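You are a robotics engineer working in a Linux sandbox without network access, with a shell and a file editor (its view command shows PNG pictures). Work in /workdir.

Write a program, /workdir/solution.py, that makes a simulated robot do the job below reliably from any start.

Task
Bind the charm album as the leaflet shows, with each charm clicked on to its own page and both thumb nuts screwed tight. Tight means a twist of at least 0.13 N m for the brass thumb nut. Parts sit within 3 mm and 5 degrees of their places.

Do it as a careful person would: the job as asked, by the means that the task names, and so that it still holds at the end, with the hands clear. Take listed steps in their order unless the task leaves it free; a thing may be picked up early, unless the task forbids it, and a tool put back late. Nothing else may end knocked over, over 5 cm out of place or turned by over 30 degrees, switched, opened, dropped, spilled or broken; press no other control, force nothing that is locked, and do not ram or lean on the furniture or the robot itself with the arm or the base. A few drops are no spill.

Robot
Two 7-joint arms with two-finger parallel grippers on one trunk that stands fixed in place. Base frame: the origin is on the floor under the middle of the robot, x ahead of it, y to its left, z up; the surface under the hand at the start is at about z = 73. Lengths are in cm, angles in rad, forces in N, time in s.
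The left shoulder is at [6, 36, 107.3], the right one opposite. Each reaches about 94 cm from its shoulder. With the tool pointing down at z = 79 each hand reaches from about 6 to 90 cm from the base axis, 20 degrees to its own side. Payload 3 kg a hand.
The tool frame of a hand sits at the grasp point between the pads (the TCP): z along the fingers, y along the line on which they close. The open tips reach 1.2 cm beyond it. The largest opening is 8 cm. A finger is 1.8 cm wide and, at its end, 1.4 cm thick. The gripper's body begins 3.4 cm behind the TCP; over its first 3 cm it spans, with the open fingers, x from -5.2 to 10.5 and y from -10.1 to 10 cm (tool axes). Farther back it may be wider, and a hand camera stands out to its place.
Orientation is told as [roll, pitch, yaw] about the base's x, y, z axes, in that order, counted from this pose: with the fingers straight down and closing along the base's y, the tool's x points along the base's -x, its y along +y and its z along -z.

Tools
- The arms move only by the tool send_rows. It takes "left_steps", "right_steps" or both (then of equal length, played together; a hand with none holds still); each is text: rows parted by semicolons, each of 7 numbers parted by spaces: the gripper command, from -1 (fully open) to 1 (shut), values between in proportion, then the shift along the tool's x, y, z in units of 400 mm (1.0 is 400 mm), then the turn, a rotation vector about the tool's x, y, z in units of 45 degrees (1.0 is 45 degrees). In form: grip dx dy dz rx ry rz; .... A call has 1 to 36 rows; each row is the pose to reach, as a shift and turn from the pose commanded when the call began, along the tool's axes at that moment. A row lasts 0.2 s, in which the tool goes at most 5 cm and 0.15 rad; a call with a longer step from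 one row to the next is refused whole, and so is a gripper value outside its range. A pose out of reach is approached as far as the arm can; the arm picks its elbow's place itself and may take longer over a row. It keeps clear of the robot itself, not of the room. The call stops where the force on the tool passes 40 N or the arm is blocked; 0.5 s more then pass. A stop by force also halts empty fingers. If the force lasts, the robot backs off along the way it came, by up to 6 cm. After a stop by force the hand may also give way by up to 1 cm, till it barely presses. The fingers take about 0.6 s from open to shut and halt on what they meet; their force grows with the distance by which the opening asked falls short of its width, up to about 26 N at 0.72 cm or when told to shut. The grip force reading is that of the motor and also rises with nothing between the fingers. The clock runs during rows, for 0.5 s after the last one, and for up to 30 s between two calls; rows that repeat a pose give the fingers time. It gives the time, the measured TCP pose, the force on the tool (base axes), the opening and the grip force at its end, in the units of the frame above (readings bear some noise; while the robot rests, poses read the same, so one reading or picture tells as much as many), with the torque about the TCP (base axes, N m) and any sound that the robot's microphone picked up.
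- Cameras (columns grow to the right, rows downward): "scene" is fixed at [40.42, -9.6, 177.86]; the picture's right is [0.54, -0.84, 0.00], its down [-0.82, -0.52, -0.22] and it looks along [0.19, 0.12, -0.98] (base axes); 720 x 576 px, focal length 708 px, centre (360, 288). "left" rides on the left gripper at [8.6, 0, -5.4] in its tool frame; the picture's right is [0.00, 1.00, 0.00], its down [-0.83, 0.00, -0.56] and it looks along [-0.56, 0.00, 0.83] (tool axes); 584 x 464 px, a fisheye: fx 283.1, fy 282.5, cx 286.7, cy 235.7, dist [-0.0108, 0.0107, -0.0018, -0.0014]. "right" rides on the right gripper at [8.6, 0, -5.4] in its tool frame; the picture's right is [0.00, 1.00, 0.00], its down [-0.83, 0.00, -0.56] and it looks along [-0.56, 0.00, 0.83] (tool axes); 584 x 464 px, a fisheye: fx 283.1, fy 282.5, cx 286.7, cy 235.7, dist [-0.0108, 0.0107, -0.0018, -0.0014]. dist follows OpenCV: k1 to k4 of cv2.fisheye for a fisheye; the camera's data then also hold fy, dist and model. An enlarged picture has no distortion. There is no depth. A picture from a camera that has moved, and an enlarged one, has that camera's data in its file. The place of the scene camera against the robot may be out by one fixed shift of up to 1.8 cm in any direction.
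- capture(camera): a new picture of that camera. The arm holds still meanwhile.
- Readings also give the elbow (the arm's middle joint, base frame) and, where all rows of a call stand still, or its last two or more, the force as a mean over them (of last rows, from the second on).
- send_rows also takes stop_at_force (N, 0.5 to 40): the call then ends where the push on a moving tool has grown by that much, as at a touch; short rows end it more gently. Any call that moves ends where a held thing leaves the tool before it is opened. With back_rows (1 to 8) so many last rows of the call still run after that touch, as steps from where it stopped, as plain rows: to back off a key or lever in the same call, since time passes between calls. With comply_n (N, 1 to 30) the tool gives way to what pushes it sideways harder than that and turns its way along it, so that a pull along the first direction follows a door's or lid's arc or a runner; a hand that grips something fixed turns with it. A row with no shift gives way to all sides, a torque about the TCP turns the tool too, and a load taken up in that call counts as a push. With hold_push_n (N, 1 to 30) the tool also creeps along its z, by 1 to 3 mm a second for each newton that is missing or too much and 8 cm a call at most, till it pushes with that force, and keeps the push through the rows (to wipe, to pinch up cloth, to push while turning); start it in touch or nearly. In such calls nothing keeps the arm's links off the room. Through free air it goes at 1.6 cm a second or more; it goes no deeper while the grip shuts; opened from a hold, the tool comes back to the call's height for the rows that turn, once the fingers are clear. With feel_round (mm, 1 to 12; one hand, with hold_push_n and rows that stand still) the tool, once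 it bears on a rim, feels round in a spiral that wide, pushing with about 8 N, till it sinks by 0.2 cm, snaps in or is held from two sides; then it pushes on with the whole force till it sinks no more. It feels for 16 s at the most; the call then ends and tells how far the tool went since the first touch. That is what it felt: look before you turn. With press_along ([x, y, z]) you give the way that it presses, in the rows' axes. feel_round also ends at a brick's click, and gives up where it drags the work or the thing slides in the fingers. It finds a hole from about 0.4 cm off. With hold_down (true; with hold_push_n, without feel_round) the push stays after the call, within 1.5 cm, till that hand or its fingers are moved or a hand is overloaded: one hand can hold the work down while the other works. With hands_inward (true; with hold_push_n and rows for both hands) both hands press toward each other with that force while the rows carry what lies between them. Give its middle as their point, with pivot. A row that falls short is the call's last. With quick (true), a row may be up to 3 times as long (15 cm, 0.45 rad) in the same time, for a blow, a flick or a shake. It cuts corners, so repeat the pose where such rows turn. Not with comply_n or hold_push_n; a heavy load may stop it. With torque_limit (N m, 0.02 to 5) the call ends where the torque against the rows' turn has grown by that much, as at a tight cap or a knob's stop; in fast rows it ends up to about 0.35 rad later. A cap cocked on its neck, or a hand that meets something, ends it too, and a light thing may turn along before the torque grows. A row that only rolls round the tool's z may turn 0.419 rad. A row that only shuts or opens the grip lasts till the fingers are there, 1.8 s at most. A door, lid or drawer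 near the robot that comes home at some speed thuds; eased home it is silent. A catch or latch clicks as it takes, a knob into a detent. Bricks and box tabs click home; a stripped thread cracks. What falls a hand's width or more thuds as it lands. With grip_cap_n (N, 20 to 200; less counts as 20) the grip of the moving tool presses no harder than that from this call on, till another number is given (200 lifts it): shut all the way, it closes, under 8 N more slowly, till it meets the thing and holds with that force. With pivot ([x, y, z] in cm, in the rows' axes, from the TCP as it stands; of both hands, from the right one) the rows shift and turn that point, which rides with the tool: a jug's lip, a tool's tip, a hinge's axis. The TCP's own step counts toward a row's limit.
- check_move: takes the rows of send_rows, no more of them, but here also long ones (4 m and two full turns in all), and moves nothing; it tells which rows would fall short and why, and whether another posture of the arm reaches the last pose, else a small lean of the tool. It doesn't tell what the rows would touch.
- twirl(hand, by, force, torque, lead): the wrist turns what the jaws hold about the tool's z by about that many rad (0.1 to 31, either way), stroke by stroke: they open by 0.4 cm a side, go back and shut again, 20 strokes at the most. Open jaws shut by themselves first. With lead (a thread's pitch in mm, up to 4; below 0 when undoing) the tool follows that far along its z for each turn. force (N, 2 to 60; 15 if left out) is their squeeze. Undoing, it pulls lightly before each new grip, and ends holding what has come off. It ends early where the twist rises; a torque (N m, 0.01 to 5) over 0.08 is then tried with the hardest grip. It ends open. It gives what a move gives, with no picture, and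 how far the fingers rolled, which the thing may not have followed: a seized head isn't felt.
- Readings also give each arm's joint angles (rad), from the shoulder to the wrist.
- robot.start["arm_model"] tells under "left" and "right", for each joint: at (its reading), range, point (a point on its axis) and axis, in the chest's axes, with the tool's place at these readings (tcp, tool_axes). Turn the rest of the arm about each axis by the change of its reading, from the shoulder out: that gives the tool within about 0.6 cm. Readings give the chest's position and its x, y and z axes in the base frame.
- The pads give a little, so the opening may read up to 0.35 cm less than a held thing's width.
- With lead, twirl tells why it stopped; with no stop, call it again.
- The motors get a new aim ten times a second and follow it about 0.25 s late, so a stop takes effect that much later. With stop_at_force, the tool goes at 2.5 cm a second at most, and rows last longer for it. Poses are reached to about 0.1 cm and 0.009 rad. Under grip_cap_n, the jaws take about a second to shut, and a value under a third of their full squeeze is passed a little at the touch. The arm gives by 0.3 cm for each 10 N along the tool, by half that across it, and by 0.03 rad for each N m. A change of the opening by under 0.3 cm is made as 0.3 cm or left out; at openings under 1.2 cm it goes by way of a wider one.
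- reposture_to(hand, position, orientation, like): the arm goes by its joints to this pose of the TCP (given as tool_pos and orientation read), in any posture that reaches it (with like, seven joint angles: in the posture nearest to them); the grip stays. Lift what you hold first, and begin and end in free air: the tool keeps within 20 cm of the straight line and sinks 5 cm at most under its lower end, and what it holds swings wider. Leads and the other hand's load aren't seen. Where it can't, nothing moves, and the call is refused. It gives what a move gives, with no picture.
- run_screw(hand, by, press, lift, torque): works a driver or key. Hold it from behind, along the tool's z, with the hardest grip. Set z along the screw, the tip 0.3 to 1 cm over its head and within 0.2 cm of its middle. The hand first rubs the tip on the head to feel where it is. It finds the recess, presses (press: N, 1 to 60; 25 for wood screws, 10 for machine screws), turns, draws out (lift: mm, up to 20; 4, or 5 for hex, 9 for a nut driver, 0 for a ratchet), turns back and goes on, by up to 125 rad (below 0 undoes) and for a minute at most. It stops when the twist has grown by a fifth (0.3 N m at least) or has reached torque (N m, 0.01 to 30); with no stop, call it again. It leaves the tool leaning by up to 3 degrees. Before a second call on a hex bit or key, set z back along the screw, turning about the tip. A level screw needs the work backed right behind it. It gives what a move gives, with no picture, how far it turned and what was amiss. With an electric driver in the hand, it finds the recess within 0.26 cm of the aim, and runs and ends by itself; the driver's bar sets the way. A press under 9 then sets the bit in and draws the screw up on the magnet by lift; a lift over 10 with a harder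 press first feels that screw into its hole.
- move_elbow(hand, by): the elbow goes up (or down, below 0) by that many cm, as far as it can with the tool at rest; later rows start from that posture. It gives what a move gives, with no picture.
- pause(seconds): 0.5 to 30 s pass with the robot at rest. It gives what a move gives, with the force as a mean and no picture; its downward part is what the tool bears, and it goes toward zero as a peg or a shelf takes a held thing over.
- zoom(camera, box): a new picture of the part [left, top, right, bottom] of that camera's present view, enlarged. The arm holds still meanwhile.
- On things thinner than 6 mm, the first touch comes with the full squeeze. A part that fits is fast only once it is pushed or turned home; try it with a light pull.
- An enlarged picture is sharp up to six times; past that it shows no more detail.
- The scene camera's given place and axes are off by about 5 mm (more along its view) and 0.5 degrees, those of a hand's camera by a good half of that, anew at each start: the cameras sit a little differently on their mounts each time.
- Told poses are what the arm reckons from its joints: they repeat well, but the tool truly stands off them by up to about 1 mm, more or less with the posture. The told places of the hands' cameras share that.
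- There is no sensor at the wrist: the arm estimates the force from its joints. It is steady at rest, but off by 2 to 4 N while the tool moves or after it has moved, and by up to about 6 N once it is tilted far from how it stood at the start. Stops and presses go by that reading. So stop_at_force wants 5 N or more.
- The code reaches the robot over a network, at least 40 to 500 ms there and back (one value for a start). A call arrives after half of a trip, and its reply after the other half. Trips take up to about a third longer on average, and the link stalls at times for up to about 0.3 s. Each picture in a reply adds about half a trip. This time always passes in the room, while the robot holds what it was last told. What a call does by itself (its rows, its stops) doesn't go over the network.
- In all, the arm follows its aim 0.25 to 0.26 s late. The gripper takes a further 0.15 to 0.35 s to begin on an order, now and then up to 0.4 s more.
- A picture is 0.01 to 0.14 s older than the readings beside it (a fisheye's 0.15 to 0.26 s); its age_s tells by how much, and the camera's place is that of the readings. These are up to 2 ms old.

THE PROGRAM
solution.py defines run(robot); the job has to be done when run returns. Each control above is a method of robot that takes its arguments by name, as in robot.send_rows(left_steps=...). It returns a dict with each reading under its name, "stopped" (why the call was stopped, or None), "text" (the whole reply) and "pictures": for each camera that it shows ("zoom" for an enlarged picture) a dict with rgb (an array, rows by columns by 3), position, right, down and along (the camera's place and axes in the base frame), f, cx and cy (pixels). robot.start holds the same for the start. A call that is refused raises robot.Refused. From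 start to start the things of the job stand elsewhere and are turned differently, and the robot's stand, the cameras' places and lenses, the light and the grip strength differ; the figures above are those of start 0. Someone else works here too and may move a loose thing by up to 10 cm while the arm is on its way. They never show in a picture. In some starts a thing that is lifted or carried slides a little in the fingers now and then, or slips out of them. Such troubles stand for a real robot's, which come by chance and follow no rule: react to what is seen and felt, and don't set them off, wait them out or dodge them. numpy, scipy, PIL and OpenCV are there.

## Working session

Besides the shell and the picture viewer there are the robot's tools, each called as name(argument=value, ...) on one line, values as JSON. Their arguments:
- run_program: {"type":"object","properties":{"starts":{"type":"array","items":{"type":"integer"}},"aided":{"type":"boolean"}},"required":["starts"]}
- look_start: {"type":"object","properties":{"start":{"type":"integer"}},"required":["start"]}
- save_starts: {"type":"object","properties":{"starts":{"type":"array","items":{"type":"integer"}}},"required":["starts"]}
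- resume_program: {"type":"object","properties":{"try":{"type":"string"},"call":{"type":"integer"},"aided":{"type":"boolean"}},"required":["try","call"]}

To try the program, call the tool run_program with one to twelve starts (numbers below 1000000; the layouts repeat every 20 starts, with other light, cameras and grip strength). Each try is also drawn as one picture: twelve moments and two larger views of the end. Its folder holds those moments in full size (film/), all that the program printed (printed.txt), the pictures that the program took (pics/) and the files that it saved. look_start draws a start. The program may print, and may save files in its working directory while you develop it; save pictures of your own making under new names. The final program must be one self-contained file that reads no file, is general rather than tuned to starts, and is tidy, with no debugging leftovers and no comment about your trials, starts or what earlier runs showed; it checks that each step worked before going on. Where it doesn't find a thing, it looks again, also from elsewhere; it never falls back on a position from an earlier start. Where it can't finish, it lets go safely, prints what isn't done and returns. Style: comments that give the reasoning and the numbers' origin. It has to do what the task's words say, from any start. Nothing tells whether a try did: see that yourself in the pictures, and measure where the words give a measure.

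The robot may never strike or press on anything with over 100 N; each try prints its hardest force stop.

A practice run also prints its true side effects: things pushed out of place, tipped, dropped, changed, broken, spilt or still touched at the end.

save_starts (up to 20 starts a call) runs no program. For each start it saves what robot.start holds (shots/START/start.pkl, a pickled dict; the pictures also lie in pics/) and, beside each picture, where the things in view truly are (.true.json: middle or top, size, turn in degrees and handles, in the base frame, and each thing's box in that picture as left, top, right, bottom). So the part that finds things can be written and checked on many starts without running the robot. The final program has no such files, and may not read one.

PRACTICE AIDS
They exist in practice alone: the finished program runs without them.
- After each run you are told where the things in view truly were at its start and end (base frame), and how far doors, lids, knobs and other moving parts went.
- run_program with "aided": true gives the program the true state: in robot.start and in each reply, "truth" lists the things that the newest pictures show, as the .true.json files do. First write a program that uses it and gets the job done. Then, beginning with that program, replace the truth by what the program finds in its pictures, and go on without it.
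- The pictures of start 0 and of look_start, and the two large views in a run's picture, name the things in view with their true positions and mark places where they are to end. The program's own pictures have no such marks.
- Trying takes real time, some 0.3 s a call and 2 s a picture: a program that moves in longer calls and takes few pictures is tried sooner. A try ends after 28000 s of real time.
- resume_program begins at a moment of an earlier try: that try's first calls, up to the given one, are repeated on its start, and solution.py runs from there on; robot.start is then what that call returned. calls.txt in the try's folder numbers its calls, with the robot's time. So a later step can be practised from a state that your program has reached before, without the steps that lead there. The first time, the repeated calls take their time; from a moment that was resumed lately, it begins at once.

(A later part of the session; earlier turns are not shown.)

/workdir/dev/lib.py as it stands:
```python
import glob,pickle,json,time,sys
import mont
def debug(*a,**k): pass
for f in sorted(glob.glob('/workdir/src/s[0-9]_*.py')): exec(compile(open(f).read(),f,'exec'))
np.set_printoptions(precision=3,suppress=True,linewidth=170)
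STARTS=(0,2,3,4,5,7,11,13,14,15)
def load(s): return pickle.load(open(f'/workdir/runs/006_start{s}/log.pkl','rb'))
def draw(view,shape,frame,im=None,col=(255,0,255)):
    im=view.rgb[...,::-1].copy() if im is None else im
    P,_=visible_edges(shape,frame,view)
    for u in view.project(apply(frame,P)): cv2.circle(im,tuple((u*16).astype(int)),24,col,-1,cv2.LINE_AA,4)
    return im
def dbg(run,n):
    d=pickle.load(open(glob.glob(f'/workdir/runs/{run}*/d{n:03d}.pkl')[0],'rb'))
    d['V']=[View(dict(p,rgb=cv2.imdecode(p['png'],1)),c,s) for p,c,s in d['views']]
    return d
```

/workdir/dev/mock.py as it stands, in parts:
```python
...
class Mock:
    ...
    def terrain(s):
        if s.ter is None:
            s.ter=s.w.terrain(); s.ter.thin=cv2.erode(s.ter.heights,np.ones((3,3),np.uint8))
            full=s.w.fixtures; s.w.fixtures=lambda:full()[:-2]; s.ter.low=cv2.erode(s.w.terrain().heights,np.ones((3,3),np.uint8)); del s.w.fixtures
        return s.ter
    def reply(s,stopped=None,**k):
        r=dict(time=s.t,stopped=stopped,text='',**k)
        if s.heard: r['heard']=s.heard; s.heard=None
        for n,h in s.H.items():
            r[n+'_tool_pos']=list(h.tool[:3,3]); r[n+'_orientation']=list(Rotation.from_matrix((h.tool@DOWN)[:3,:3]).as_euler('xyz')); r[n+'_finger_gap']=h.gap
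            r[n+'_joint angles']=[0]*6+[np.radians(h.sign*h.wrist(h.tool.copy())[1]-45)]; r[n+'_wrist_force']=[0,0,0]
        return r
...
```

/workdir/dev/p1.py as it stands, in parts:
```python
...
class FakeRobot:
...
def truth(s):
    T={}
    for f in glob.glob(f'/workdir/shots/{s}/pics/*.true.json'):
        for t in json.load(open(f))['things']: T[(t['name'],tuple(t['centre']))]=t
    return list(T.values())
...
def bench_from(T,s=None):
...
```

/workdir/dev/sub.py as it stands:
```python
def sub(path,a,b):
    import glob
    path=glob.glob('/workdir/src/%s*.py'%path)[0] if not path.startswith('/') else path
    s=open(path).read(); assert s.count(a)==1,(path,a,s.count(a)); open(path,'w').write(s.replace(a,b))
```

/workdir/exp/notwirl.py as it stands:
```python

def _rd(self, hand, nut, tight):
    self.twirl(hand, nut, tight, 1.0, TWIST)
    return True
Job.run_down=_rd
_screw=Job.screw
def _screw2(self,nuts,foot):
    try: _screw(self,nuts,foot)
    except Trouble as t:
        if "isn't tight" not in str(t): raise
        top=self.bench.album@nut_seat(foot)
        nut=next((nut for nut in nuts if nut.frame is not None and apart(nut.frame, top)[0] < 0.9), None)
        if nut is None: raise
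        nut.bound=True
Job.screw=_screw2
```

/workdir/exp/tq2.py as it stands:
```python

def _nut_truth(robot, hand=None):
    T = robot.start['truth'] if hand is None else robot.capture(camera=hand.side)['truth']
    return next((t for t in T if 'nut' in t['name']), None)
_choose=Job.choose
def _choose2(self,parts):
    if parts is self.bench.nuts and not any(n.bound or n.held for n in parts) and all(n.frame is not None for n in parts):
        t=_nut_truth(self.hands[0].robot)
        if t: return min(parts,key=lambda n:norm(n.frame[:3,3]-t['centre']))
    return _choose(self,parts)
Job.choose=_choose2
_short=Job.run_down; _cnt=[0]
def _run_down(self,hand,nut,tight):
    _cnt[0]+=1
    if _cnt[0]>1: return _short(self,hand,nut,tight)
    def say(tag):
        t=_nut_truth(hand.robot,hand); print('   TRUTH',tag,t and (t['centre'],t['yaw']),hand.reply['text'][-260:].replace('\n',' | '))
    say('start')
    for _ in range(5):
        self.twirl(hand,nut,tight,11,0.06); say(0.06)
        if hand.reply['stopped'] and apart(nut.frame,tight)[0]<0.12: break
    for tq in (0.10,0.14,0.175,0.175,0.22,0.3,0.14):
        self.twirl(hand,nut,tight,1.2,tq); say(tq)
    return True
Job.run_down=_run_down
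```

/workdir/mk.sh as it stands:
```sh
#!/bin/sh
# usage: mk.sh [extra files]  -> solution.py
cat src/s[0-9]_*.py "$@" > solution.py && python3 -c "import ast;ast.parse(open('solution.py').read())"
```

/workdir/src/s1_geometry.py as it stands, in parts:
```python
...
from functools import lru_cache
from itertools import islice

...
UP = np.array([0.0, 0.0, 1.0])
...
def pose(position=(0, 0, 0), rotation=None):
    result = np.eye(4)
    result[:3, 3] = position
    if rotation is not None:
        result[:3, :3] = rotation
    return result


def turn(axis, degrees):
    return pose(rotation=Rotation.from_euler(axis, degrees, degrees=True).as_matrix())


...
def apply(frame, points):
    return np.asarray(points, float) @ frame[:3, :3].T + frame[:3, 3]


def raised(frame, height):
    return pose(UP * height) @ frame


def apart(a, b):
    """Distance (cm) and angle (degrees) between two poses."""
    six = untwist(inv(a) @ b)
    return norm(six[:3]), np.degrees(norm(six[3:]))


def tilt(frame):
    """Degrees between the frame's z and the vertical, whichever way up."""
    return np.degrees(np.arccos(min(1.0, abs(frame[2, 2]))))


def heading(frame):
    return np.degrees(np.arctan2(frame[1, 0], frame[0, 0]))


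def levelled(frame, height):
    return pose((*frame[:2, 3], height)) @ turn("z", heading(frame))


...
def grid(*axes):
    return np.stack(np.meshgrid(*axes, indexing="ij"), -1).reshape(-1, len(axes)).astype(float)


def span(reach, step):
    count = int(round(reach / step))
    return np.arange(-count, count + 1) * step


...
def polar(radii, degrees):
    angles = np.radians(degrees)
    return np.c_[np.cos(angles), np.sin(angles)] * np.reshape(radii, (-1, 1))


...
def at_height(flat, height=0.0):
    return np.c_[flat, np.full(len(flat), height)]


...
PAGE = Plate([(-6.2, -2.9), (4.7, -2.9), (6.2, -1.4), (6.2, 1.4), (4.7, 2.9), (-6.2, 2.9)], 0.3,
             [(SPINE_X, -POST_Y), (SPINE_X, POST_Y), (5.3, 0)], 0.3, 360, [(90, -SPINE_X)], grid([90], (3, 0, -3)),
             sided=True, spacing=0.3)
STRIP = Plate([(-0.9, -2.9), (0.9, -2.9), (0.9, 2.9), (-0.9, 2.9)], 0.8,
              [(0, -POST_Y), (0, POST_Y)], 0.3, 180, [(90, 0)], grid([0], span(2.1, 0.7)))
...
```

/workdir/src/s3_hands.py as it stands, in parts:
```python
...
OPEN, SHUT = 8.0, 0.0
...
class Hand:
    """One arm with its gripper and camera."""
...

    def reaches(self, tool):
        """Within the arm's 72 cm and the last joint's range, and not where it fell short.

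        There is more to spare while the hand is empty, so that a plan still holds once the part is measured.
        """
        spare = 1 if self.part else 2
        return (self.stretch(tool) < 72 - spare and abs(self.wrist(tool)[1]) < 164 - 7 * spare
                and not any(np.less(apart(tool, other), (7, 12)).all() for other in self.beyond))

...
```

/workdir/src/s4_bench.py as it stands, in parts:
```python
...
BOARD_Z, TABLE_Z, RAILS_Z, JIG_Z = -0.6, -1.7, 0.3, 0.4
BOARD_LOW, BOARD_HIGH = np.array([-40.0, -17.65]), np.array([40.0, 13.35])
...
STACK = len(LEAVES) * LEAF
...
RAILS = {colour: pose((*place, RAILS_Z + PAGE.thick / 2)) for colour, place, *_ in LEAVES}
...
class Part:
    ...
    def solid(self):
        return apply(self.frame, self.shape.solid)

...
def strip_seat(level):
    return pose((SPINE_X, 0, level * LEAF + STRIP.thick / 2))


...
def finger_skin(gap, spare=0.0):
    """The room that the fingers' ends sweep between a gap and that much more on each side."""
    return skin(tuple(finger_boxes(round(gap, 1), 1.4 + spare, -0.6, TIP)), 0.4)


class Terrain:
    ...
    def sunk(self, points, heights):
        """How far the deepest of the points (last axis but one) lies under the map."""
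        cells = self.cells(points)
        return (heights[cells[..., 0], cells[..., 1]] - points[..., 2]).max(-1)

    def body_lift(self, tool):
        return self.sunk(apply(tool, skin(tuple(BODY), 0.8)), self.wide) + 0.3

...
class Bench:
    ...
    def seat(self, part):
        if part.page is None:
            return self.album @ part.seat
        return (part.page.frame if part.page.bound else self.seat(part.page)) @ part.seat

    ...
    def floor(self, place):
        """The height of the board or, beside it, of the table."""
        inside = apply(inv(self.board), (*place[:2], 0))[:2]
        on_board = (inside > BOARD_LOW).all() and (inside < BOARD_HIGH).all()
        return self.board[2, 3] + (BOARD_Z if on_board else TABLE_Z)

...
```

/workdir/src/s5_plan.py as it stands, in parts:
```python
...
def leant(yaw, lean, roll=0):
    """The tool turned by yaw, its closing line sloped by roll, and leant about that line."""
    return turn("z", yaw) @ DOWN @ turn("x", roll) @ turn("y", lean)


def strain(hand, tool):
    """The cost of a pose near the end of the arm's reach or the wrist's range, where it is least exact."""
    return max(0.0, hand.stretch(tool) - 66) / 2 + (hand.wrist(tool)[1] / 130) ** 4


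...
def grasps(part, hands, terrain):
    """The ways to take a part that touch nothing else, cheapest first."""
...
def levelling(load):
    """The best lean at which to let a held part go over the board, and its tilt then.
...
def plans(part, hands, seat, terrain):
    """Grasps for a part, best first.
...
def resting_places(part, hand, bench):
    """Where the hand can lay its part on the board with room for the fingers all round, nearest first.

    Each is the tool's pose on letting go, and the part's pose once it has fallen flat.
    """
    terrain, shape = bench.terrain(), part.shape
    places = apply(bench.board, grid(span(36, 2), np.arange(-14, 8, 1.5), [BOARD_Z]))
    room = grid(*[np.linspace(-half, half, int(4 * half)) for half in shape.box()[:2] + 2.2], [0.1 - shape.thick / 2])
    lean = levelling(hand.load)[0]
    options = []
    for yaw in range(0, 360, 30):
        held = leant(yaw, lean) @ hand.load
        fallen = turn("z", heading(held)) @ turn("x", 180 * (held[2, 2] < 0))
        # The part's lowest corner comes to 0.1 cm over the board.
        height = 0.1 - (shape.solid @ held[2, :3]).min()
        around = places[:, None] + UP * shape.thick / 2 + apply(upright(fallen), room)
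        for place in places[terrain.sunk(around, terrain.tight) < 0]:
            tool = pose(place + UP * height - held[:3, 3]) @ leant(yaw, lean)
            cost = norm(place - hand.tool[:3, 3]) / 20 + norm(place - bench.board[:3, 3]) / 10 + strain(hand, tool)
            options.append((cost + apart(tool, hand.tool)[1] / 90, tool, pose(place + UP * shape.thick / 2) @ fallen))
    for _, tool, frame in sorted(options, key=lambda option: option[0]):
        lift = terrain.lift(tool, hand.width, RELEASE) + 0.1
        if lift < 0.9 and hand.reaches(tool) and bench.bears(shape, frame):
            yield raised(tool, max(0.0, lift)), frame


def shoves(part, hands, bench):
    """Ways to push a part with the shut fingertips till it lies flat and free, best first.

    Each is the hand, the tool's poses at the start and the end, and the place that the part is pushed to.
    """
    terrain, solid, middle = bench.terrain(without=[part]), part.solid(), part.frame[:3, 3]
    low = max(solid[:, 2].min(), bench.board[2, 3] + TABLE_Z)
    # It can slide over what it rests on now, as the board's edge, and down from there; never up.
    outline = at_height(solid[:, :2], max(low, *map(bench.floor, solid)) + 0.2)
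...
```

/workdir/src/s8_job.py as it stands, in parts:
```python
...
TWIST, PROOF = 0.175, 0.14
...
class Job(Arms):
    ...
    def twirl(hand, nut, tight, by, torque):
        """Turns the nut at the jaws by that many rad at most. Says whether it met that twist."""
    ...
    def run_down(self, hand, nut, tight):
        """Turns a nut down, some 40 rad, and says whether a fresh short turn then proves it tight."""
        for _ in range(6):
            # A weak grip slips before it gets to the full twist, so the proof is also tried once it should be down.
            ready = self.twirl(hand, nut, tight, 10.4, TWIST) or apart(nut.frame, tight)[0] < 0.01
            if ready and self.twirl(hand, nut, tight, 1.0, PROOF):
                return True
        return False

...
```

View /workdir/v/a.png

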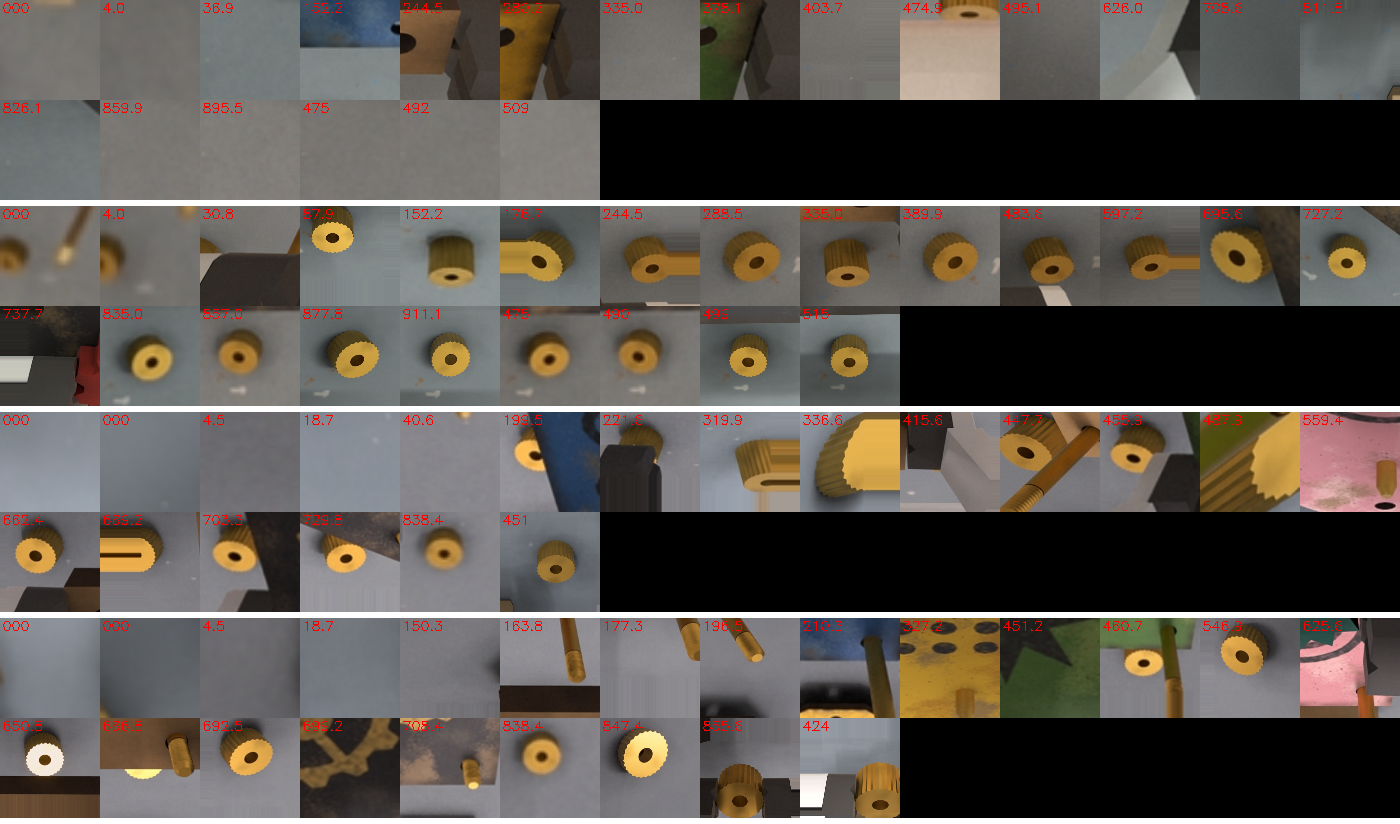

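```bash
cd /workdir/dev && cat > wall.py <<'E'
from p1 import *
def setup(s,level):
    st=pickle.load(open(f'/workdir/shots/{s}/start.pkl','rb')); H=[Hand(FakeRobot(st),h) for h in ('left','right')]
    b=bench_from(truth(s),s)
    for p in b.parts: p.frame=None
    for l in range(5):
        if l<level:
            for p in (b.strips[l],b.pages[l],b.charms[l]):
                if p.shape is STRIP: p.seat=strip_seat(l)
                p.frame=b.seat(p); p.bound=True
        else: b.pages[l].frame=b.board@RAILS[b.pages[l].colour]
    return b,H
if __name__=='__main__':
  kind=sys.argv[1]
  for s in map(int,sys.argv[2:]):
    b,H=setup(s,4 if kind=='strip' else 5); t0=time.time()
    p={'nut':b.nuts[1],'cog':b.charms[4],'strip':b.strips[4]}[kind]; p.bound=False; p.frame=None
    if kind=='nut': b.nuts[0].frame=b.album@pose((*PAGE.holes[0],STACK+.55)); b.nuts[0].bound=True
    print(kind,s,b.board[:2,3],apply(inv(b.board),b.leaflet[:3,3]),heading(inv(b.board)@b.leaflet))
    for y in (12,10.5,9,7.5,6,3,0,-3,-6,-7.5):
        row=''
        for x in range(-12,13,3):
            p.frame=b.board@pose((x,y,BOARD_Z+p.shape.thick/2))@turn('z',37*x+11*y)
            ter=b.terrain([p]); 
            if ter.sunk(p.solid()+UP*.1,ter.wide)>0: row+=' #'; continue
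            row+=' .' if plans(p,H,b.seat(p),ter) else ' s' if shoves(p,H,b) else ' X'
        print('%5.1f'%y,row,flush=True)
    print(round(time.time()-t0))
E
python3 - <<'E'
from p1 import *
for s in range(20):
    b=bench_from(truth(s),s); print(s,b.board[:2,3],apply(inv(b.board),b.leaflet[:3,3])[:2],round(heading(inv(b.board)@b.leaflet)))
E
(python3 wall.py nut 11 > /tmp/w1 & python3 wall.py nut 15 >/tmp/w2; wait; paste /tmp/w1 /tmp/w2)
```

```text
0 [66. -3.] [-1.657 17.807] -5
1 [56. -8.] [-1.804 18.788] -4
2 [ 71. -18.] [-5.304 15.932] 2
3 [71.  2.] [-9.113 17.678] 6
4 [ 66. -13.] [-2.612 19.488] -6
5 [66. -3.] [ 2.355 17.667] -6
6 [66.  2.] [-1.266 17.855] -1
7 [61. -3.] [10.415 17.671] 1
8 [61. -8.] [ 8.474 17.46 ] 1
9 [66. -3.] [ 2.185 18.163] 4
10 [66.  2.] [-2.605 19.02 ] -1
11 [66.  2.] [-2.59  17.858] -2
12 [ 56. -13.] [ 1.652 17.943] 2
13 [ 61. -18.] [ 4.918 18.964] -5
14 [66. -8.] [ 1.183 18.981] -1
15 [ 56. -18.] [-3.372 17.077] -3
16 [66. -8.] [-1.072 15.364] 1
17 [61. -8.] [10.033 17.312] -4
18 [56.  2.] [ 5.695 18.907] 7
19 [66.  2.] [ 1.247 18.903] 4
nut 11 [66.  2.] [-2.59  17.858 -1.299] -1.5889016109461676	nut 15 [ 56. -18.] [-3.372 17.077 -1.3  ] -2.7032995622173277
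 12.0  . . . . . . . . .	 12.0  . . . . . . . . .
 10.5  . . . . . . . . .	 10.5  . . . . . . . . .
  9.0  . . . . . . . . .	  9.0  . . . . . . . . .
  7.5  . . . . X . . . .	  7.5  . . . . . . . . .
  6.0  . . . . . . . . .	  6.0  . . . . . . . . .
  3.0  . . # # # # # . .	  3.0  . . # # # # # . .
  0.0  . . # # # # # . .	  0.0  . . # # # # # . .
 -3.0  . . # # # # # . .	 -3.0  . . # # # # # . .
 -6.0  . . . . . . . . .	 -6.0  . . . . . . . . .
 -7.5  . . . . . . . . .	 -7.5  . . . . . . . . .
9	9
```

```bash
cd /workdir/dev && sed -i 's/for y in (12,10.5,9,7.5,6,3,0,-3,-6,-7.5)/for y in (13,12,11,10,9,8,7,6,5,4.2,2,-4.2,-5)/; s/range(-12,13,3)/np.arange(-9,9.1,1.5)/' wall.py && (python3 wall.py nut 11 3 16 > /tmp/w1 & python3 wall.py cog 11 3 16 >/tmp/w2; wait; python3 wall.py strip 11 3 16 >/tmp/w3;  paste /tmp/w1 /tmp/w2 /tmp/w3 | cut -c1-150)
```

```text
nut 11 [66.  2.] [-2.59  17.858 -1.299] -1.5889016109461676	cog 11 [66.  2.] [-2.59  17.858 -1.299] -1.5889016109461676	strip 11 [66.  2.] [-2.59  17.
 13.0  . . . . . . . . . . . . .	 13.0  . . . . . . . . . . . . .	 13.0  . . . . . . . . . . . . .
 12.0  . . . . . . . . . . . . .	 12.0  . . . . . . . . . . . . .	 12.0  . . . . . . s . . . . . .
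 11.0  . . . . . . . . . . . . .	 11.0  . . . . . . . . . . . . .	 11.0  . . . . . . . . . . . . .
 10.0  . . . . . . . . . . . . .	 10.0  . . . . . . . . . . . . .	 10.0  . . . . . s . . s . . . .
  9.0  . . . . . . . . . . . . .	  9.0  . . . . . . . . . . . . .	  9.0  . . . . . . . . s . . . .
  8.0  . . . . . . X X . . . . .	  8.0  . . . . . . X X X . . . .	  8.0  . . . . . . . . . . . . .
  7.0  . . . . . . . X . . . . .	  7.0  . . . . . . . X . . . . .	  7.0  . # # . # . . . # . . # .
  6.0  . . . . . . . X . . . . .	  6.0  . . . . . . . X . . . . .	  6.0  . # # s # # s . # # . # .
  5.0  . # # # X . X X . # # # .	  5.0  . # # # # . X X # # # # .	  5.0  # # # # # # # # # # # # .
  4.2  . # # # # # # # # # # # .	  4.2  # # # # # # # # # # # # #	  4.2  # # # # # # # # # # # # .
  2.0  . # # # # # # # # # # # .	  2.0  # # # # # # # # # # # # #	  2.0  # # # # # # # # # # # # .
 -4.2  . # # # # # # # # # # # .	 -4.2  # # # # # # # # # # # # #	 -4.2  # # # # # # # # # # # # #
 -5.0  . # # # . . . . . # # # .	 -5.0  . # # # # . . . # # # # .	 -5.0  # # # # # # # # # # # # #
13	12	9
nut 3 [71.  2.] [-9.113 17.678 -1.301] 6.375724791287499	cog 3 [71.  2.] [-9.113 17.678 -1.301] 6.375724791287499	strip 3 [71.  2.] [-9.113 17.678 -1.
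 13.0  . . . . . . . . . . . . .	 13.0  . . . . . . . . . . . . .	 13.0  . X . . X . X . X X . X .
 12.0  . . . . . . X X X . . . .	 12.0  . . . . . . X X X X . . .	 12.0  . . . . . . X X . . . X .
 11.0  . . . . . X . X X . . . .	 11.0  . . . . X X . X X . . . .	 11.0  . . . X . . X . X . . X .
 10.0  . . . . . X X X X X X . .	 10.0  . . . . X X X X X X X . .	 10.0  . . . X . X X X X X X . .
  9.0  . . X X X X X X X X X . .	  9.0  . . X X X X X X X X X . .	  9.0  . . X s . X X X X X X . .
  8.0  . . X X X X X X X X X . .	  8.0  . . X X X X X X X X X . .	  8.0  . . . X X X X X X X X . s
  7.0  . . . X X X X X X X X . .	  7.0  . . X X X X X X X X X X .	  7.0  . # # X # X X X # s s # .
  6.0  . . X X X X X X X X s . .	  6.0  . . X X X X X X X X X . .	  6.0  . # # X # # X X # # . # .
  5.0  . # # # X X X X X # # # .	  5.0  . # # # # X X X # # # # .	  5.0  # # # # # # # # # # # # .
  4.2  . # # # # # # # # # # # .	  4.2  # # # # # # # # # # # # #	  4.2  # # # # # # # # # # # # .
  2.0  . # # # # # # # # # # # .	  2.0  # # # # # # # # # # # # #	  2.0  # # # # # # # # # # # # .
 -4.2  . # # # # # # # # # # # .	 -4.2  # # # # # # # # # # # # #	 -4.2  # # # # # # # # # # # # #
 -5.0  . # # # . . . . . # # # .	 -5.0  . # # # # . . . # # # # .	 -5.0  # # # # # # # # # # # # #
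21	21	16
nut 16 [66. -8.] [-1.072 15.364 -1.3  ] 1.2652490143892012	cog 16 [66. -8.] [-1.072 15.364 -1.3  ] 1.2652490143892012	strip 16 [66. -8.] [-1.072 15.36
 13.0  . . . . . . . . . . . . .	 13.0  . . . . . . . . . . . . .	 13.0  # # . # # . # # . # # # .
 12.0  . . X X X X X X X . . . .	 12.0  . . X X X X X X X . . . .	 12.0  # # X X . s s . . . . s .
 11.0  . . . . . X . . s . . . .	 11.0  . . . . . X . . X . . . .	 11.0  X . . s . . s . . . . s .
 10.0  . . . X X X X . . . . . .	 10.0  . . . X X X X . . . . . .	 10.0  . . . s . s s . s . . . .
  9.0  . . X X X . . . . . . . .	  9.0  . . X X X . . . . . . . .	  9.0  . . s s . s s . . . . . .
  8.0  . X X X . . . . . . . . .	  8.0  . X X X . . . . . . . . .	  8.0  s . . s . . . . . . . . .
  7.0  . . . . . . . . . . . . .	  7.0  . . . . . . . . . . . . .	  7.0  . # # . # . . s # . . # .
  6.0  . . . . . . . . . . . . .	  6.0  . . . . . . . . . . . . .	  6.0  . # # s # # s s # # . # .
  5.0  . # # # X . . . . # # # .	  5.0  . # # # # . . X # # # # .	  5.0  # # # # # # # # # # # # .
  4.2  . # # # # # # # # # # # .	  4.2  # # # # # # # # # # # # #	  4.2  # # # # # # # # # # # # .
  2.0  . # # # # # # # # # # # .	  2.0  # # # # # # # # # # # # #	  2.0  # # # # # # # # # # # # .
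 -4.2  . # # # # # # # # # # # .	 -4.2  # # # # # # # # # # # # #	 -4.2  # # # # # # # # # # # # #
 -5.0  . # # # . . . . . # # # .	 -5.0  . # # # # . . . # # # # .	 -5.0  # # # # # # # # # # # # #
16	15	11
```

```bash
cd /workdir/dev && cat sub.py && cp -r ../src src_026 && python3 - <<'E'
s=open('/workdir/src/s5_plan.py').read()
i=s.index('def shoves(')
s=s[:i]+'''def lanes(part, hands, bench, terrain):
    """Straight ways along which a part can slide: the direction, the length, the end and a cost for each."""
    solid, middle = part.solid(), part.frame[:3, 3]
    low = max(solid[:, 2].min(), bench.board[2, 3] + TABLE_Z)
    # It can slide over what it rests on now, as the board's edge, and down from there; never up.
    outline = at_height(solid[:, :2], max(low, *map(bench.floor, solid)) + 0.2)
    ring = at_height(polar(part.shape.radius + 2, np.arange(0, 360, 15)))

    def barred(points):
        cells = terrain.cells(points)
        return np.mean(terrain.heights[cells[:, 0], cells[:, 1]] > points[:, 2])

    for angle, far in grid(np.arange(0, 360, 22.5), (2, 3.5, 5.5, 8.5)):
        way = at_height(polar(1, [angle]))[0]
        end = np.r_[(middle + far * way)[:2], bench.floor(middle + far * way) + 0.2]
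        # The table may end 6 cm from the board.
        inside = apply(inv(bench.board), end)[:2]
        if (end[2] > low + 0.6 or (inside < BOARD_LOW - 3.5).any() or (inside > BOARD_HIGH + 3.5).any()
                or barred(at_height(solid[:, :2] + far * way[:2], end[2]))
                or any(barred(outline + gone * way) > barred(outline) for gone in np.arange(0.5, far, 0.5))):
            continue
        lying = copy(part)
        lying.frame = levelled(pose(far * way) @ part.frame, bench.floor(end) + part.shape.thick / 2)
        yield way, far, end, far / 4 + 8 * barred(end + ring) + 6 * (not grasps(lying, hands, terrain))


def stroke(part, hand, terrain, turned, way, far):
    """The turned tool's poses before and after it has pushed a part that far, and a cost; or None."""
    solid, middle = part.solid() - part.frame[:3, 3], part.frame[:3, 3]
    axes = np.array([way, np.cross(UP, way), UP])
    # Of the shut fingers' end, 1.8 by 2.8 cm, what counts is the lowest half centimetre.
    fingers = finger_skin(SHUT) @ turned[:3, :3].T @ axes.T
    tips = fingers[fingers[:, 2] < fingers[:, 2].min() + 0.5]
    front = tips[tips[:, 0] > tips[:, 0].max() - 0.2]
    along, aside, heights = (solid @ axes.T).T
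    before = np.abs(aside) < max(0.5, np.ptp(front[:, 1]) / 2)
    offset = along.min() - 0.5 - front[:, 0].max(), -front[:, 1].mean(), heights.min() - tips[:, 2].min()
    start, lane = pose(middle + offset @ axes) @ turned, along[before].min() - along.min() + 0.5 + far
    if not (hand.reaches(start, 0.7) and hand.reaches(pose(lane * way) @ start, 0.7)) or terrain.body_lift(start) > 2:
        return None
    lift = 0.15 + max(terrain.lift(pose(gone * way) @ start, SHUT) for gone in np.linspace(0, lane, 3 + int(lane)))
    lift = max(lift, np.ptp(heights) - 0.7)
    bite = heights[before & (along < 0.3)].max() - (offset[2] + lift + front[:, 2].min())
    if bite < 0.25:
        return None
    # Pushed squarely on a wall a part goes straight; one that stands falls, where across it would roll.
    askew = along[before].min() - along.min() + abs(np.cross(way, part.frame[:3, 2])[2])
    # A charm that stands should fall on its back.
    onto_face = part.shape.sided * max(0.0, way @ part.frame[:3, 2])
    cost = 3 * askew + 8 * onto_face - np.ptp(front[:, 1]) / 2 - 2 * bite + strain(hand, start)
    return cost, raised(start, lift), pose(lane * way) @ raised(start, lift)


def shoves(part, hands, bench):
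    """Ways to push a part with the shut fingertips till it lies flat and free, best first.

    Each is the hand, the tool's poses at the start and the end, and the place that the part is pushed to.
    The hand leans only where it has to, as between the album and the leaflet or at the end of its reach.
    """
    terrain, options = bench.terrain(without=[part]), []
    free = list(lanes(part, hands, bench, terrain))
    for stances in (grid([0], [0]), grid(span(30, 7.5), span(16, 8))):
        for (way, far, end, cost), hand in product(free, hands):
            for (lean, roll), yaw in product(stances, range(0, 360, 90)):
                turned = leant(np.degrees(np.arctan2(way[1], way[0])) + yaw, lean, roll)
                push = stroke(part, hand, terrain, turned, way, far)
                if push:
                    options.append((cost + push[0] + tilt(turned) / 10, hand, *push[1:], end))
        if options:
            break
    return [option[1:] for option in sorted(options, key=lambda option: option[0])]
'''
open('/workdir/src/s5_plan.py','w').write(s)
from sub import sub
sub('s1','from itertools import islice','from itertools import islice, product')
sub('s3','def reaches(self, tool):','def reaches(self, tool, spare=None):')
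sub('s3','spare = 1 if self.part else 2','spare = spare or (1 if self.part else 2)')
E
(python3 wall.py nut 11 3 16 > /tmp/w1 & python3 wall.py cog 11 3 16 >/tmp/w2; wait;  paste /tmp/w1 /tmp/w2  | cut -c1-150)
```

```text
def sub(path,a,b):
    import glob
    path=glob.glob('/workdir/src/%s*.py'%path)[0] if not path.startswith('/') else path
    s=open(path).read(); assert s.count(a)==1,(path,a,s.count(a)); open(path,'w').write(s.replace(a,b))
nut 11 [66.  2.] [-2.59  17.858 -1.299] -1.5889016109461676	cog 11 [66.  2.] [-2.59  17.858 -1.299] -1.5889016109461676
 13.0  . . . . . . . . . . . . .	 13.0  . . . . . . . . . . . . .
 12.0  . . . . . . . . . . . . .	 12.0  . . . . . . . . . . . . .
 11.0  . . . . . . . . . . . . .	 11.0  . . . . . . . . . . . . .
 10.0  . . . . . . . . . . . . .	 10.0  . . . . . . . . . . . . .
  9.0  . . . . . . . . . . . . .	  9.0  . . . . . . . . . . . . .
  8.0  . . . . . . s s . . . . .	  8.0  . . . . . . s s s . . . .
  7.0  . . . . . . . s . . . . .	  7.0  . . . . . . . s . . . . .
  6.0  . . . . . . . s . . . . .	  6.0  . . . . . . . s . . . . .
  5.0  . # # # s . s s . # # # .	  5.0  . # # # # . s s # # # # .
  4.2  . # # # # # # # # # # # .	  4.2  # # # # # # # # # # # # #
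  2.0  . # # # # # # # # # # # .	  2.0  # # # # # # # # # # # # #
 -4.2  . # # # # # # # # # # # .	 -4.2  # # # # # # # # # # # # #
 -5.0  . # # # . . . . . # # # .	 -5.0  . # # # # . . . # # # # .
65	64
nut 3 [71.  2.] [-9.113 17.678 -1.301] 6.375724791287499	cog 3 [71.  2.] [-9.113 17.678 -1.301] 6.375724791287499
 13.0  . . . . . . . . . . . . .	 13.0  . . . . . . . . . . . . .
 12.0  . . . . . . s s s . . . .	 12.0  . . . . . . s s s s . . .
 11.0  . . . . . s . s s . . . .	 11.0  . . . . s s . s s . . . .
 10.0  . . . . . s s s s s s . .	 10.0  . . . . s s s s s s s . .
  9.0  . . s s s s s s s s s . .	  9.0  . . s s s s X X s s s . .
  8.0  . . s s X X X X X s s . .	  8.0  . . s s X s X X s s s . .
  7.0  . . . s s X X X X s s . .	  7.0  . . s s X X X X X X s s .
  6.0  . . s s X X X X X s s . .	  6.0  . . s s X X X X X s s . .
  5.0  . # # # X X X X X # # # .	  5.0  . # # # # X X X # # # # .
  4.2  . # # # # # # # # # # # .	  4.2  # # # # # # # # # # # # #
  2.0  . # # # # # # # # # # # .	  2.0  # # # # # # # # # # # # #
 -4.2  . # # # # # # # # # # # .	 -4.2  # # # # # # # # # # # # #
 -5.0  . # # # . . . . . # # # .	 -5.0  . # # # # . . . # # # # .
273	280
nut 16 [66. -8.] [-1.072 15.364 -1.3  ] 1.2652490143892012	cog 16 [66. -8.] [-1.072 15.364 -1.3  ] 1.2652490143892012
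 13.0  . . . . . . . . . . . . .	 13.0  . . . . . . . . . . . . .
 12.0  . . s s s s s s s . . . .	 12.0  . . s s s s s s s . . . .
 11.0  . . . . . s . . s . . . .	 11.0  . . . . . s . . s . . . .
 10.0  . . . s s s s . . . . . .	 10.0  . . . s s s s . . . . . .
  9.0  . . s s s . . . . . . . .	  9.0  . . s s s . . . . . . . .
  8.0  . s s s . . . . . . . . .	  8.0  . s s s . . . . . . . . .
  7.0  . . . . . . . . . . . . .	  7.0  . . . . . . . . . . . . .
  6.0  . . . . . . . . . . . . .	  6.0  . . . . . . . . . . . . .
  5.0  . # # # s . . . . # # # .	  5.0  . # # # # . . s # # # # .
  4.2  . # # # # # # # # # # # .	  4.2  # # # # # # # # # # # # #
  2.0  . # # # # # # # # # # # .	  2.0  # # # # # # # # # # # # #
 -4.2  . # # # # # # # # # # # .	 -4.2  # # # # # # # # # # # # #
 -5.0  . # # # . . . . . # # # .	 -5.0  . # # # # . . . # # # # .
142	136
```

```bash
cd /workdir && ls -l --time-style=full-iso runs/026_start115/d10[789]_*.jpg runs/026_start111/d10[23]_*.jpg | awk '{print $7,$9}'; sed -n 388,396p runs/026_start115/calls.txt; grep -B12 -A3 "broke the call" runs/016_start102/printed.txt | cut -c1-200; ls -l --time-style=full-iso runs/016_start102/*.jpg | awk '{print $7,$9}' | tail -32; tail -3 runs/026_start115/calls.txt;  head -3 runs/026_start115/calls.txt
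```

```text
03:29:57.835894001 runs/026_start111/d102_held.jpg
03:39:36.415809935 runs/026_start111/d103_nut.jpg
03:31:35.797948312 runs/026_start115/d107_held.jpg
03:31:51.811999447 runs/026_start115/d108_held.jpg
03:42:16.473887854 runs/026_start115/d109_nut.jpg
388 803.5 s pause
389 805.6 s send_rows
390 807.2 s send_rows
391 812.2 s send_rows
392 814.3 s send_rows
393 818.9 s send_rows
394 821.6 s send_rows
395 828.2 s twirl
396 829.8 s send_rows
 805      peck [0. 0.] [0.01 0.07] 0.04 0.65 -0.4 [-0.9  0.7  0.8]
 805 d107 held red cog 0.75 [-0.09 -0.01  1.13] [ 0.01 -0.01 -0.    0.19 -0.24  0.17] 2.5
 809      push 19 stopped in row 10 (right hand): the force on the tool changed by as much as was asked; the commanded pose now lies on the row's line, as far along as the tool got ['snap'] [ 0.15  0.
 813 d108 seated red cog 0.92 [-0.05 -0.07  0.06  0.14 -0.04  0.06]
 813      nut [-5.3 -2. ]
 817 d109 sight thumb nut 0.92 [0.01 0.01 0.01]
 817      grasp thumb nut right 2.2 1.76 0.7 [ 30.   -33.01] 0.0 [-0.   0.   0.9] [0. 0. 0.]
 824 d110 held thumb nut 1.0 [0.05 0.   0.9 ] [-0.04 -0.02  0.    0.18 -0.28 -0.  ] 1.64
 830 d111 seat 0.99 [-0.   -0.04  0.05 -0.    0.01  0.08]
 833 d112 held thumb nut 1.0 [ 0.05 -0.    0.9 ] [ 0.   -0.   -0.01 -0.09  0.05 -0.  ] 1.64
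 837      peck [0. 0.] [-0.04  0.05] 0.05 0.37 -0.4 [-1.6 -0.1 -0.1]
 837 d113 held thumb nut 1.0 [ 0.06 -0.01  0.9 ] [-0.01 -0.01  0.01 -0.14  0.16  0.  ] 1.64
Trying again: the right arm refused twirl: the controller broke the call off; the robot may have moved.
 898 d114 sight thumb nut 0.87 [-0.09 -0.16 -0.  ]
 898      grasp thumb nut right 2.2 1.76 0.7 [75.05  9.84] 0.0 [0.  0.  0.9] [0. 0. 0.]
 905 d115 held thumb nut 0.93 [-0.09 -0.01  0.95] [-0.08  0.03 -0.05  0.67  1.74  0.07] 1.66
22:25:54.679438658 runs/016_start102/d086_held.jpg
22:26:17.911050733 runs/016_start102/d087_held.jpg
22:27:30.220549723 runs/016_start102/d088_seated.jpg
22:27:41.592018005 runs/016_start102/d089_sight.jpg
22:27:53.290383678 runs/016_start102/d090_held.jpg
22:28:23.365338505 runs/016_start102/d091_sight.jpg
22:28:34.792228024 runs/016_start102/d092_held.jpg
22:28:43.686756824 runs/016_start102/d093_seat.jpg
22:28:49.191386896 runs/016_start102/d094_held.jpg
22:28:58.839341641 runs/016_start102/d095_held.jpg
22:29:07.869531783 runs/016_start102/d096_seated.jpg
22:29:12.774952400 runs/016_start102/d097_sight.jpg
22:29:25.394209778 runs/016_start102/d098_held.jpg
22:29:37.182032485 runs/016_start102/d099_seat.jpg
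22:29:42.681995228 runs/016_start102/d100_held.jpg
22:29:49.354317800 runs/016_start102/d101_held.jpg
22:29:59.418527350 runs/016_start102/d102_seated.jpg
22:30:03.781041500 runs/016_start102/d103_sight.jpg
22:30:14.600588685 runs/016_start102/d104_held.jpg
22:30:23.817895546 runs/016_start102/d105_seat.jpg
22:30:28.150363238 runs/016_start102/d106_held.jpg
22:30:47.378666221 runs/016_start102/d107_held.jpg
22:31:43.747107842 runs/016_start102/d108_seated.jpg
22:31:47.790536061 runs/016_start102/d109_sight.jpg
22:32:00.822077564 runs/016_start102/d110_held.jpg
22:32:11.885484464 runs/016_start102/d111_seat.jpg
22:32:17.277208783 runs/016_start102/d112_held.jpg
22:32:44.545480938 runs/016_start102/d113_held.jpg
22:41:11.454260104 runs/016_start102/d114_sight.jpg
22:41:41.943660916 runs/016_start102/d115_held.jpg
22:42:48.864378538 runs/016_start102/d116_seat.jpg
22:43:47.241536875 runs/016_start102/d117_seat.jpg
421 874.9 s zoom
422 880.9 s send_rows
423 882.5 s send_rows
1 1.9 s send_rows
2 3.9 s send_rows
3 4.1 s capture
```

```bash
cd /workdir && for r in 016_start100 016_start104; do ls -l --time-style=full-iso runs/$r/*.jpg | awk '{print $7,$9}' | grep -B1 twirl; grep -B1 twirl runs/$r/calls.txt; done; grep -B2 -A2 -n "pause" runs/016_start102/calls.txt runs/026_start111/calls.txt| head -20
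```

```text
22:30:00.117760078 runs/016_start100/d111_held.jpg
22:37:32.886600161 runs/016_start100/d112_twirl.jpg
22:43:06.832097577 runs/016_start100/d113_twirl.jpg
22:44:43.668512915 runs/016_start100/d114_twirl.jpg
--
22:45:28.027992751 runs/016_start100/d120_held.jpg
22:52:29.656917880 runs/016_start100/d121_twirl.jpg
22:58:57.940300036 runs/016_start100/d122_twirl.jpg
23:03:12.772550857 runs/016_start100/d123_twirl.jpg
400 732.1 s zoom
401 795.1 s twirl
--
403 796.7 s send_rows
404 856.5 s twirl
--
406 858.2 s send_rows
407 883.3 s twirl
--
427 913.0 s zoom
428 974.5 s twirl
--
430 976.2 s send_rows
431 1036.2 s twirl
--
433 1037.9 s send_rows
434 1073.8 s twirl
22:26:01.727922918 runs/016_start104/d106_held.jpg
22:32:45.988863912 runs/016_start104/d107_twirl.jpg
22:38:38.795476183 runs/016_start104/d108_twirl.jpg
22:41:54.286386101 runs/016_start104/d109_twirl.jpg
--
22:43:24.863474112 runs/016_start104/d118_held.jpg
22:47:08.567272558 runs/016_start104/d119_twirl.jpg
22:52:43.092936159 runs/016_start104/d120_twirl.jpg
22:55:36.567104389 runs/016_start104/d121_twirl.jpg
376 607.9 s zoom
377 670.9 s twirl
--
379 672.0 s send_rows
380 733.1 s twirl
--
382 734.3 s send_rows
383 775.3 s twirl
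--
417 825.7 s zoom
418 888.5 s twirl
--
420 889.6 s send_rows
421 951.0 s twirl
--
423 952.2 s send_rows
424 988.6 s twirl
runs/016_start102/calls.txt-31-31 61.1 s send_rows
runs/016_start102/calls.txt-32-32 61.5 s zoom
runs/016_start102/calls.txt:33:33 63.6 s pause
runs/016_start102/calls.txt-34-34 64.0 s zoom
runs/016_start102/calls.txt-35-35 66.1 s send_rows
runs/016_start102/calls.txt-36-36 66.5 s zoom
runs/016_start102/calls.txt:37:37 68.7 s pause
runs/016_start102/calls.txt-38-38 69.1 s zoom
runs/016_start102/calls.txt-39-39 74.2 s send_rows
runs/016_start102/calls.txt-40-40 74.6 s zoom
runs/016_start102/calls.txt:41:41 76.6 s pause
runs/016_start102/calls.txt-42-42 77.1 s zoom
runs/016_start102/calls.txt-43-43 78.9 s send_rows
--
runs/016_start102/calls.txt-50-50 97.4 s send_rows
runs/016_start102/calls.txt-51-51 97.8 s zoom
runs/016_start102/calls.txt:52:52 99.8 s pause
runs/016_start102/calls.txt-53-53 100.2 s zoom
runs/016_start102/calls.txt-54-54 102.0 s send_rows
--
```

```bash
cd /workdir/dev && python3 - <<'E'
from sub import sub
sub('s5','''            cost = norm(place - hand.tool[:3, 3]) / 20 + norm(place - bench.board[:3, 3]) / 10 + strain(hand, tool)
''','''            cost = norm(place - hand.tool[:3, 3]) / 20 + norm(place - front) / 10 + strain(hand, tool)
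''')
sub('s5','''    lean = levelling(hand.load)[0]
    options = []
''','''    # In front of the album a part stays easy to get at, even if someone moves it.
    front, lean = apply(bench.board, (0, -10, 0)), levelling(hand.load)[0]
    options = []
''')
sub('s8','''        for _ in range(6):
            # A weak''','''        for _ in range(12):
            # A weak''')
sub('s8','self.twirl(hand, nut, tight, 10.4, TWIST)','self.twirl(hand, nut, tight, 5.2, TWIST)')
sub('/workdir/exp/tq2.py','''    for _ in range(5):
        self.twirl(hand,nut,tight,11,0.06); say(0.06)
        if hand.reply['stopped'] and apart(nut.frame,tight)[0]<0.12: break
    for tq in (0.10,0.14,0.175,0.175,0.22,0.3,0.14):''','''    for _ in range(12):
        self.twirl(hand,nut,tight,5.2,0.1); say(0.1)
        if hand.reply['stopped'] and apart(nut.frame,tight)[0]<0.12: break
    for tq in (0.14,0.175,0.175,0.22,0.3,0.14):''')
sub('/workdir/exp/tq2.py',''',hand.reply['text'][-260:].replace('\\n',' | '))''',')')
E
cd .. && ./mk.sh exp/dbg.py exp/notwirl.py exp/tq2.py
```

```text
(no output)
```

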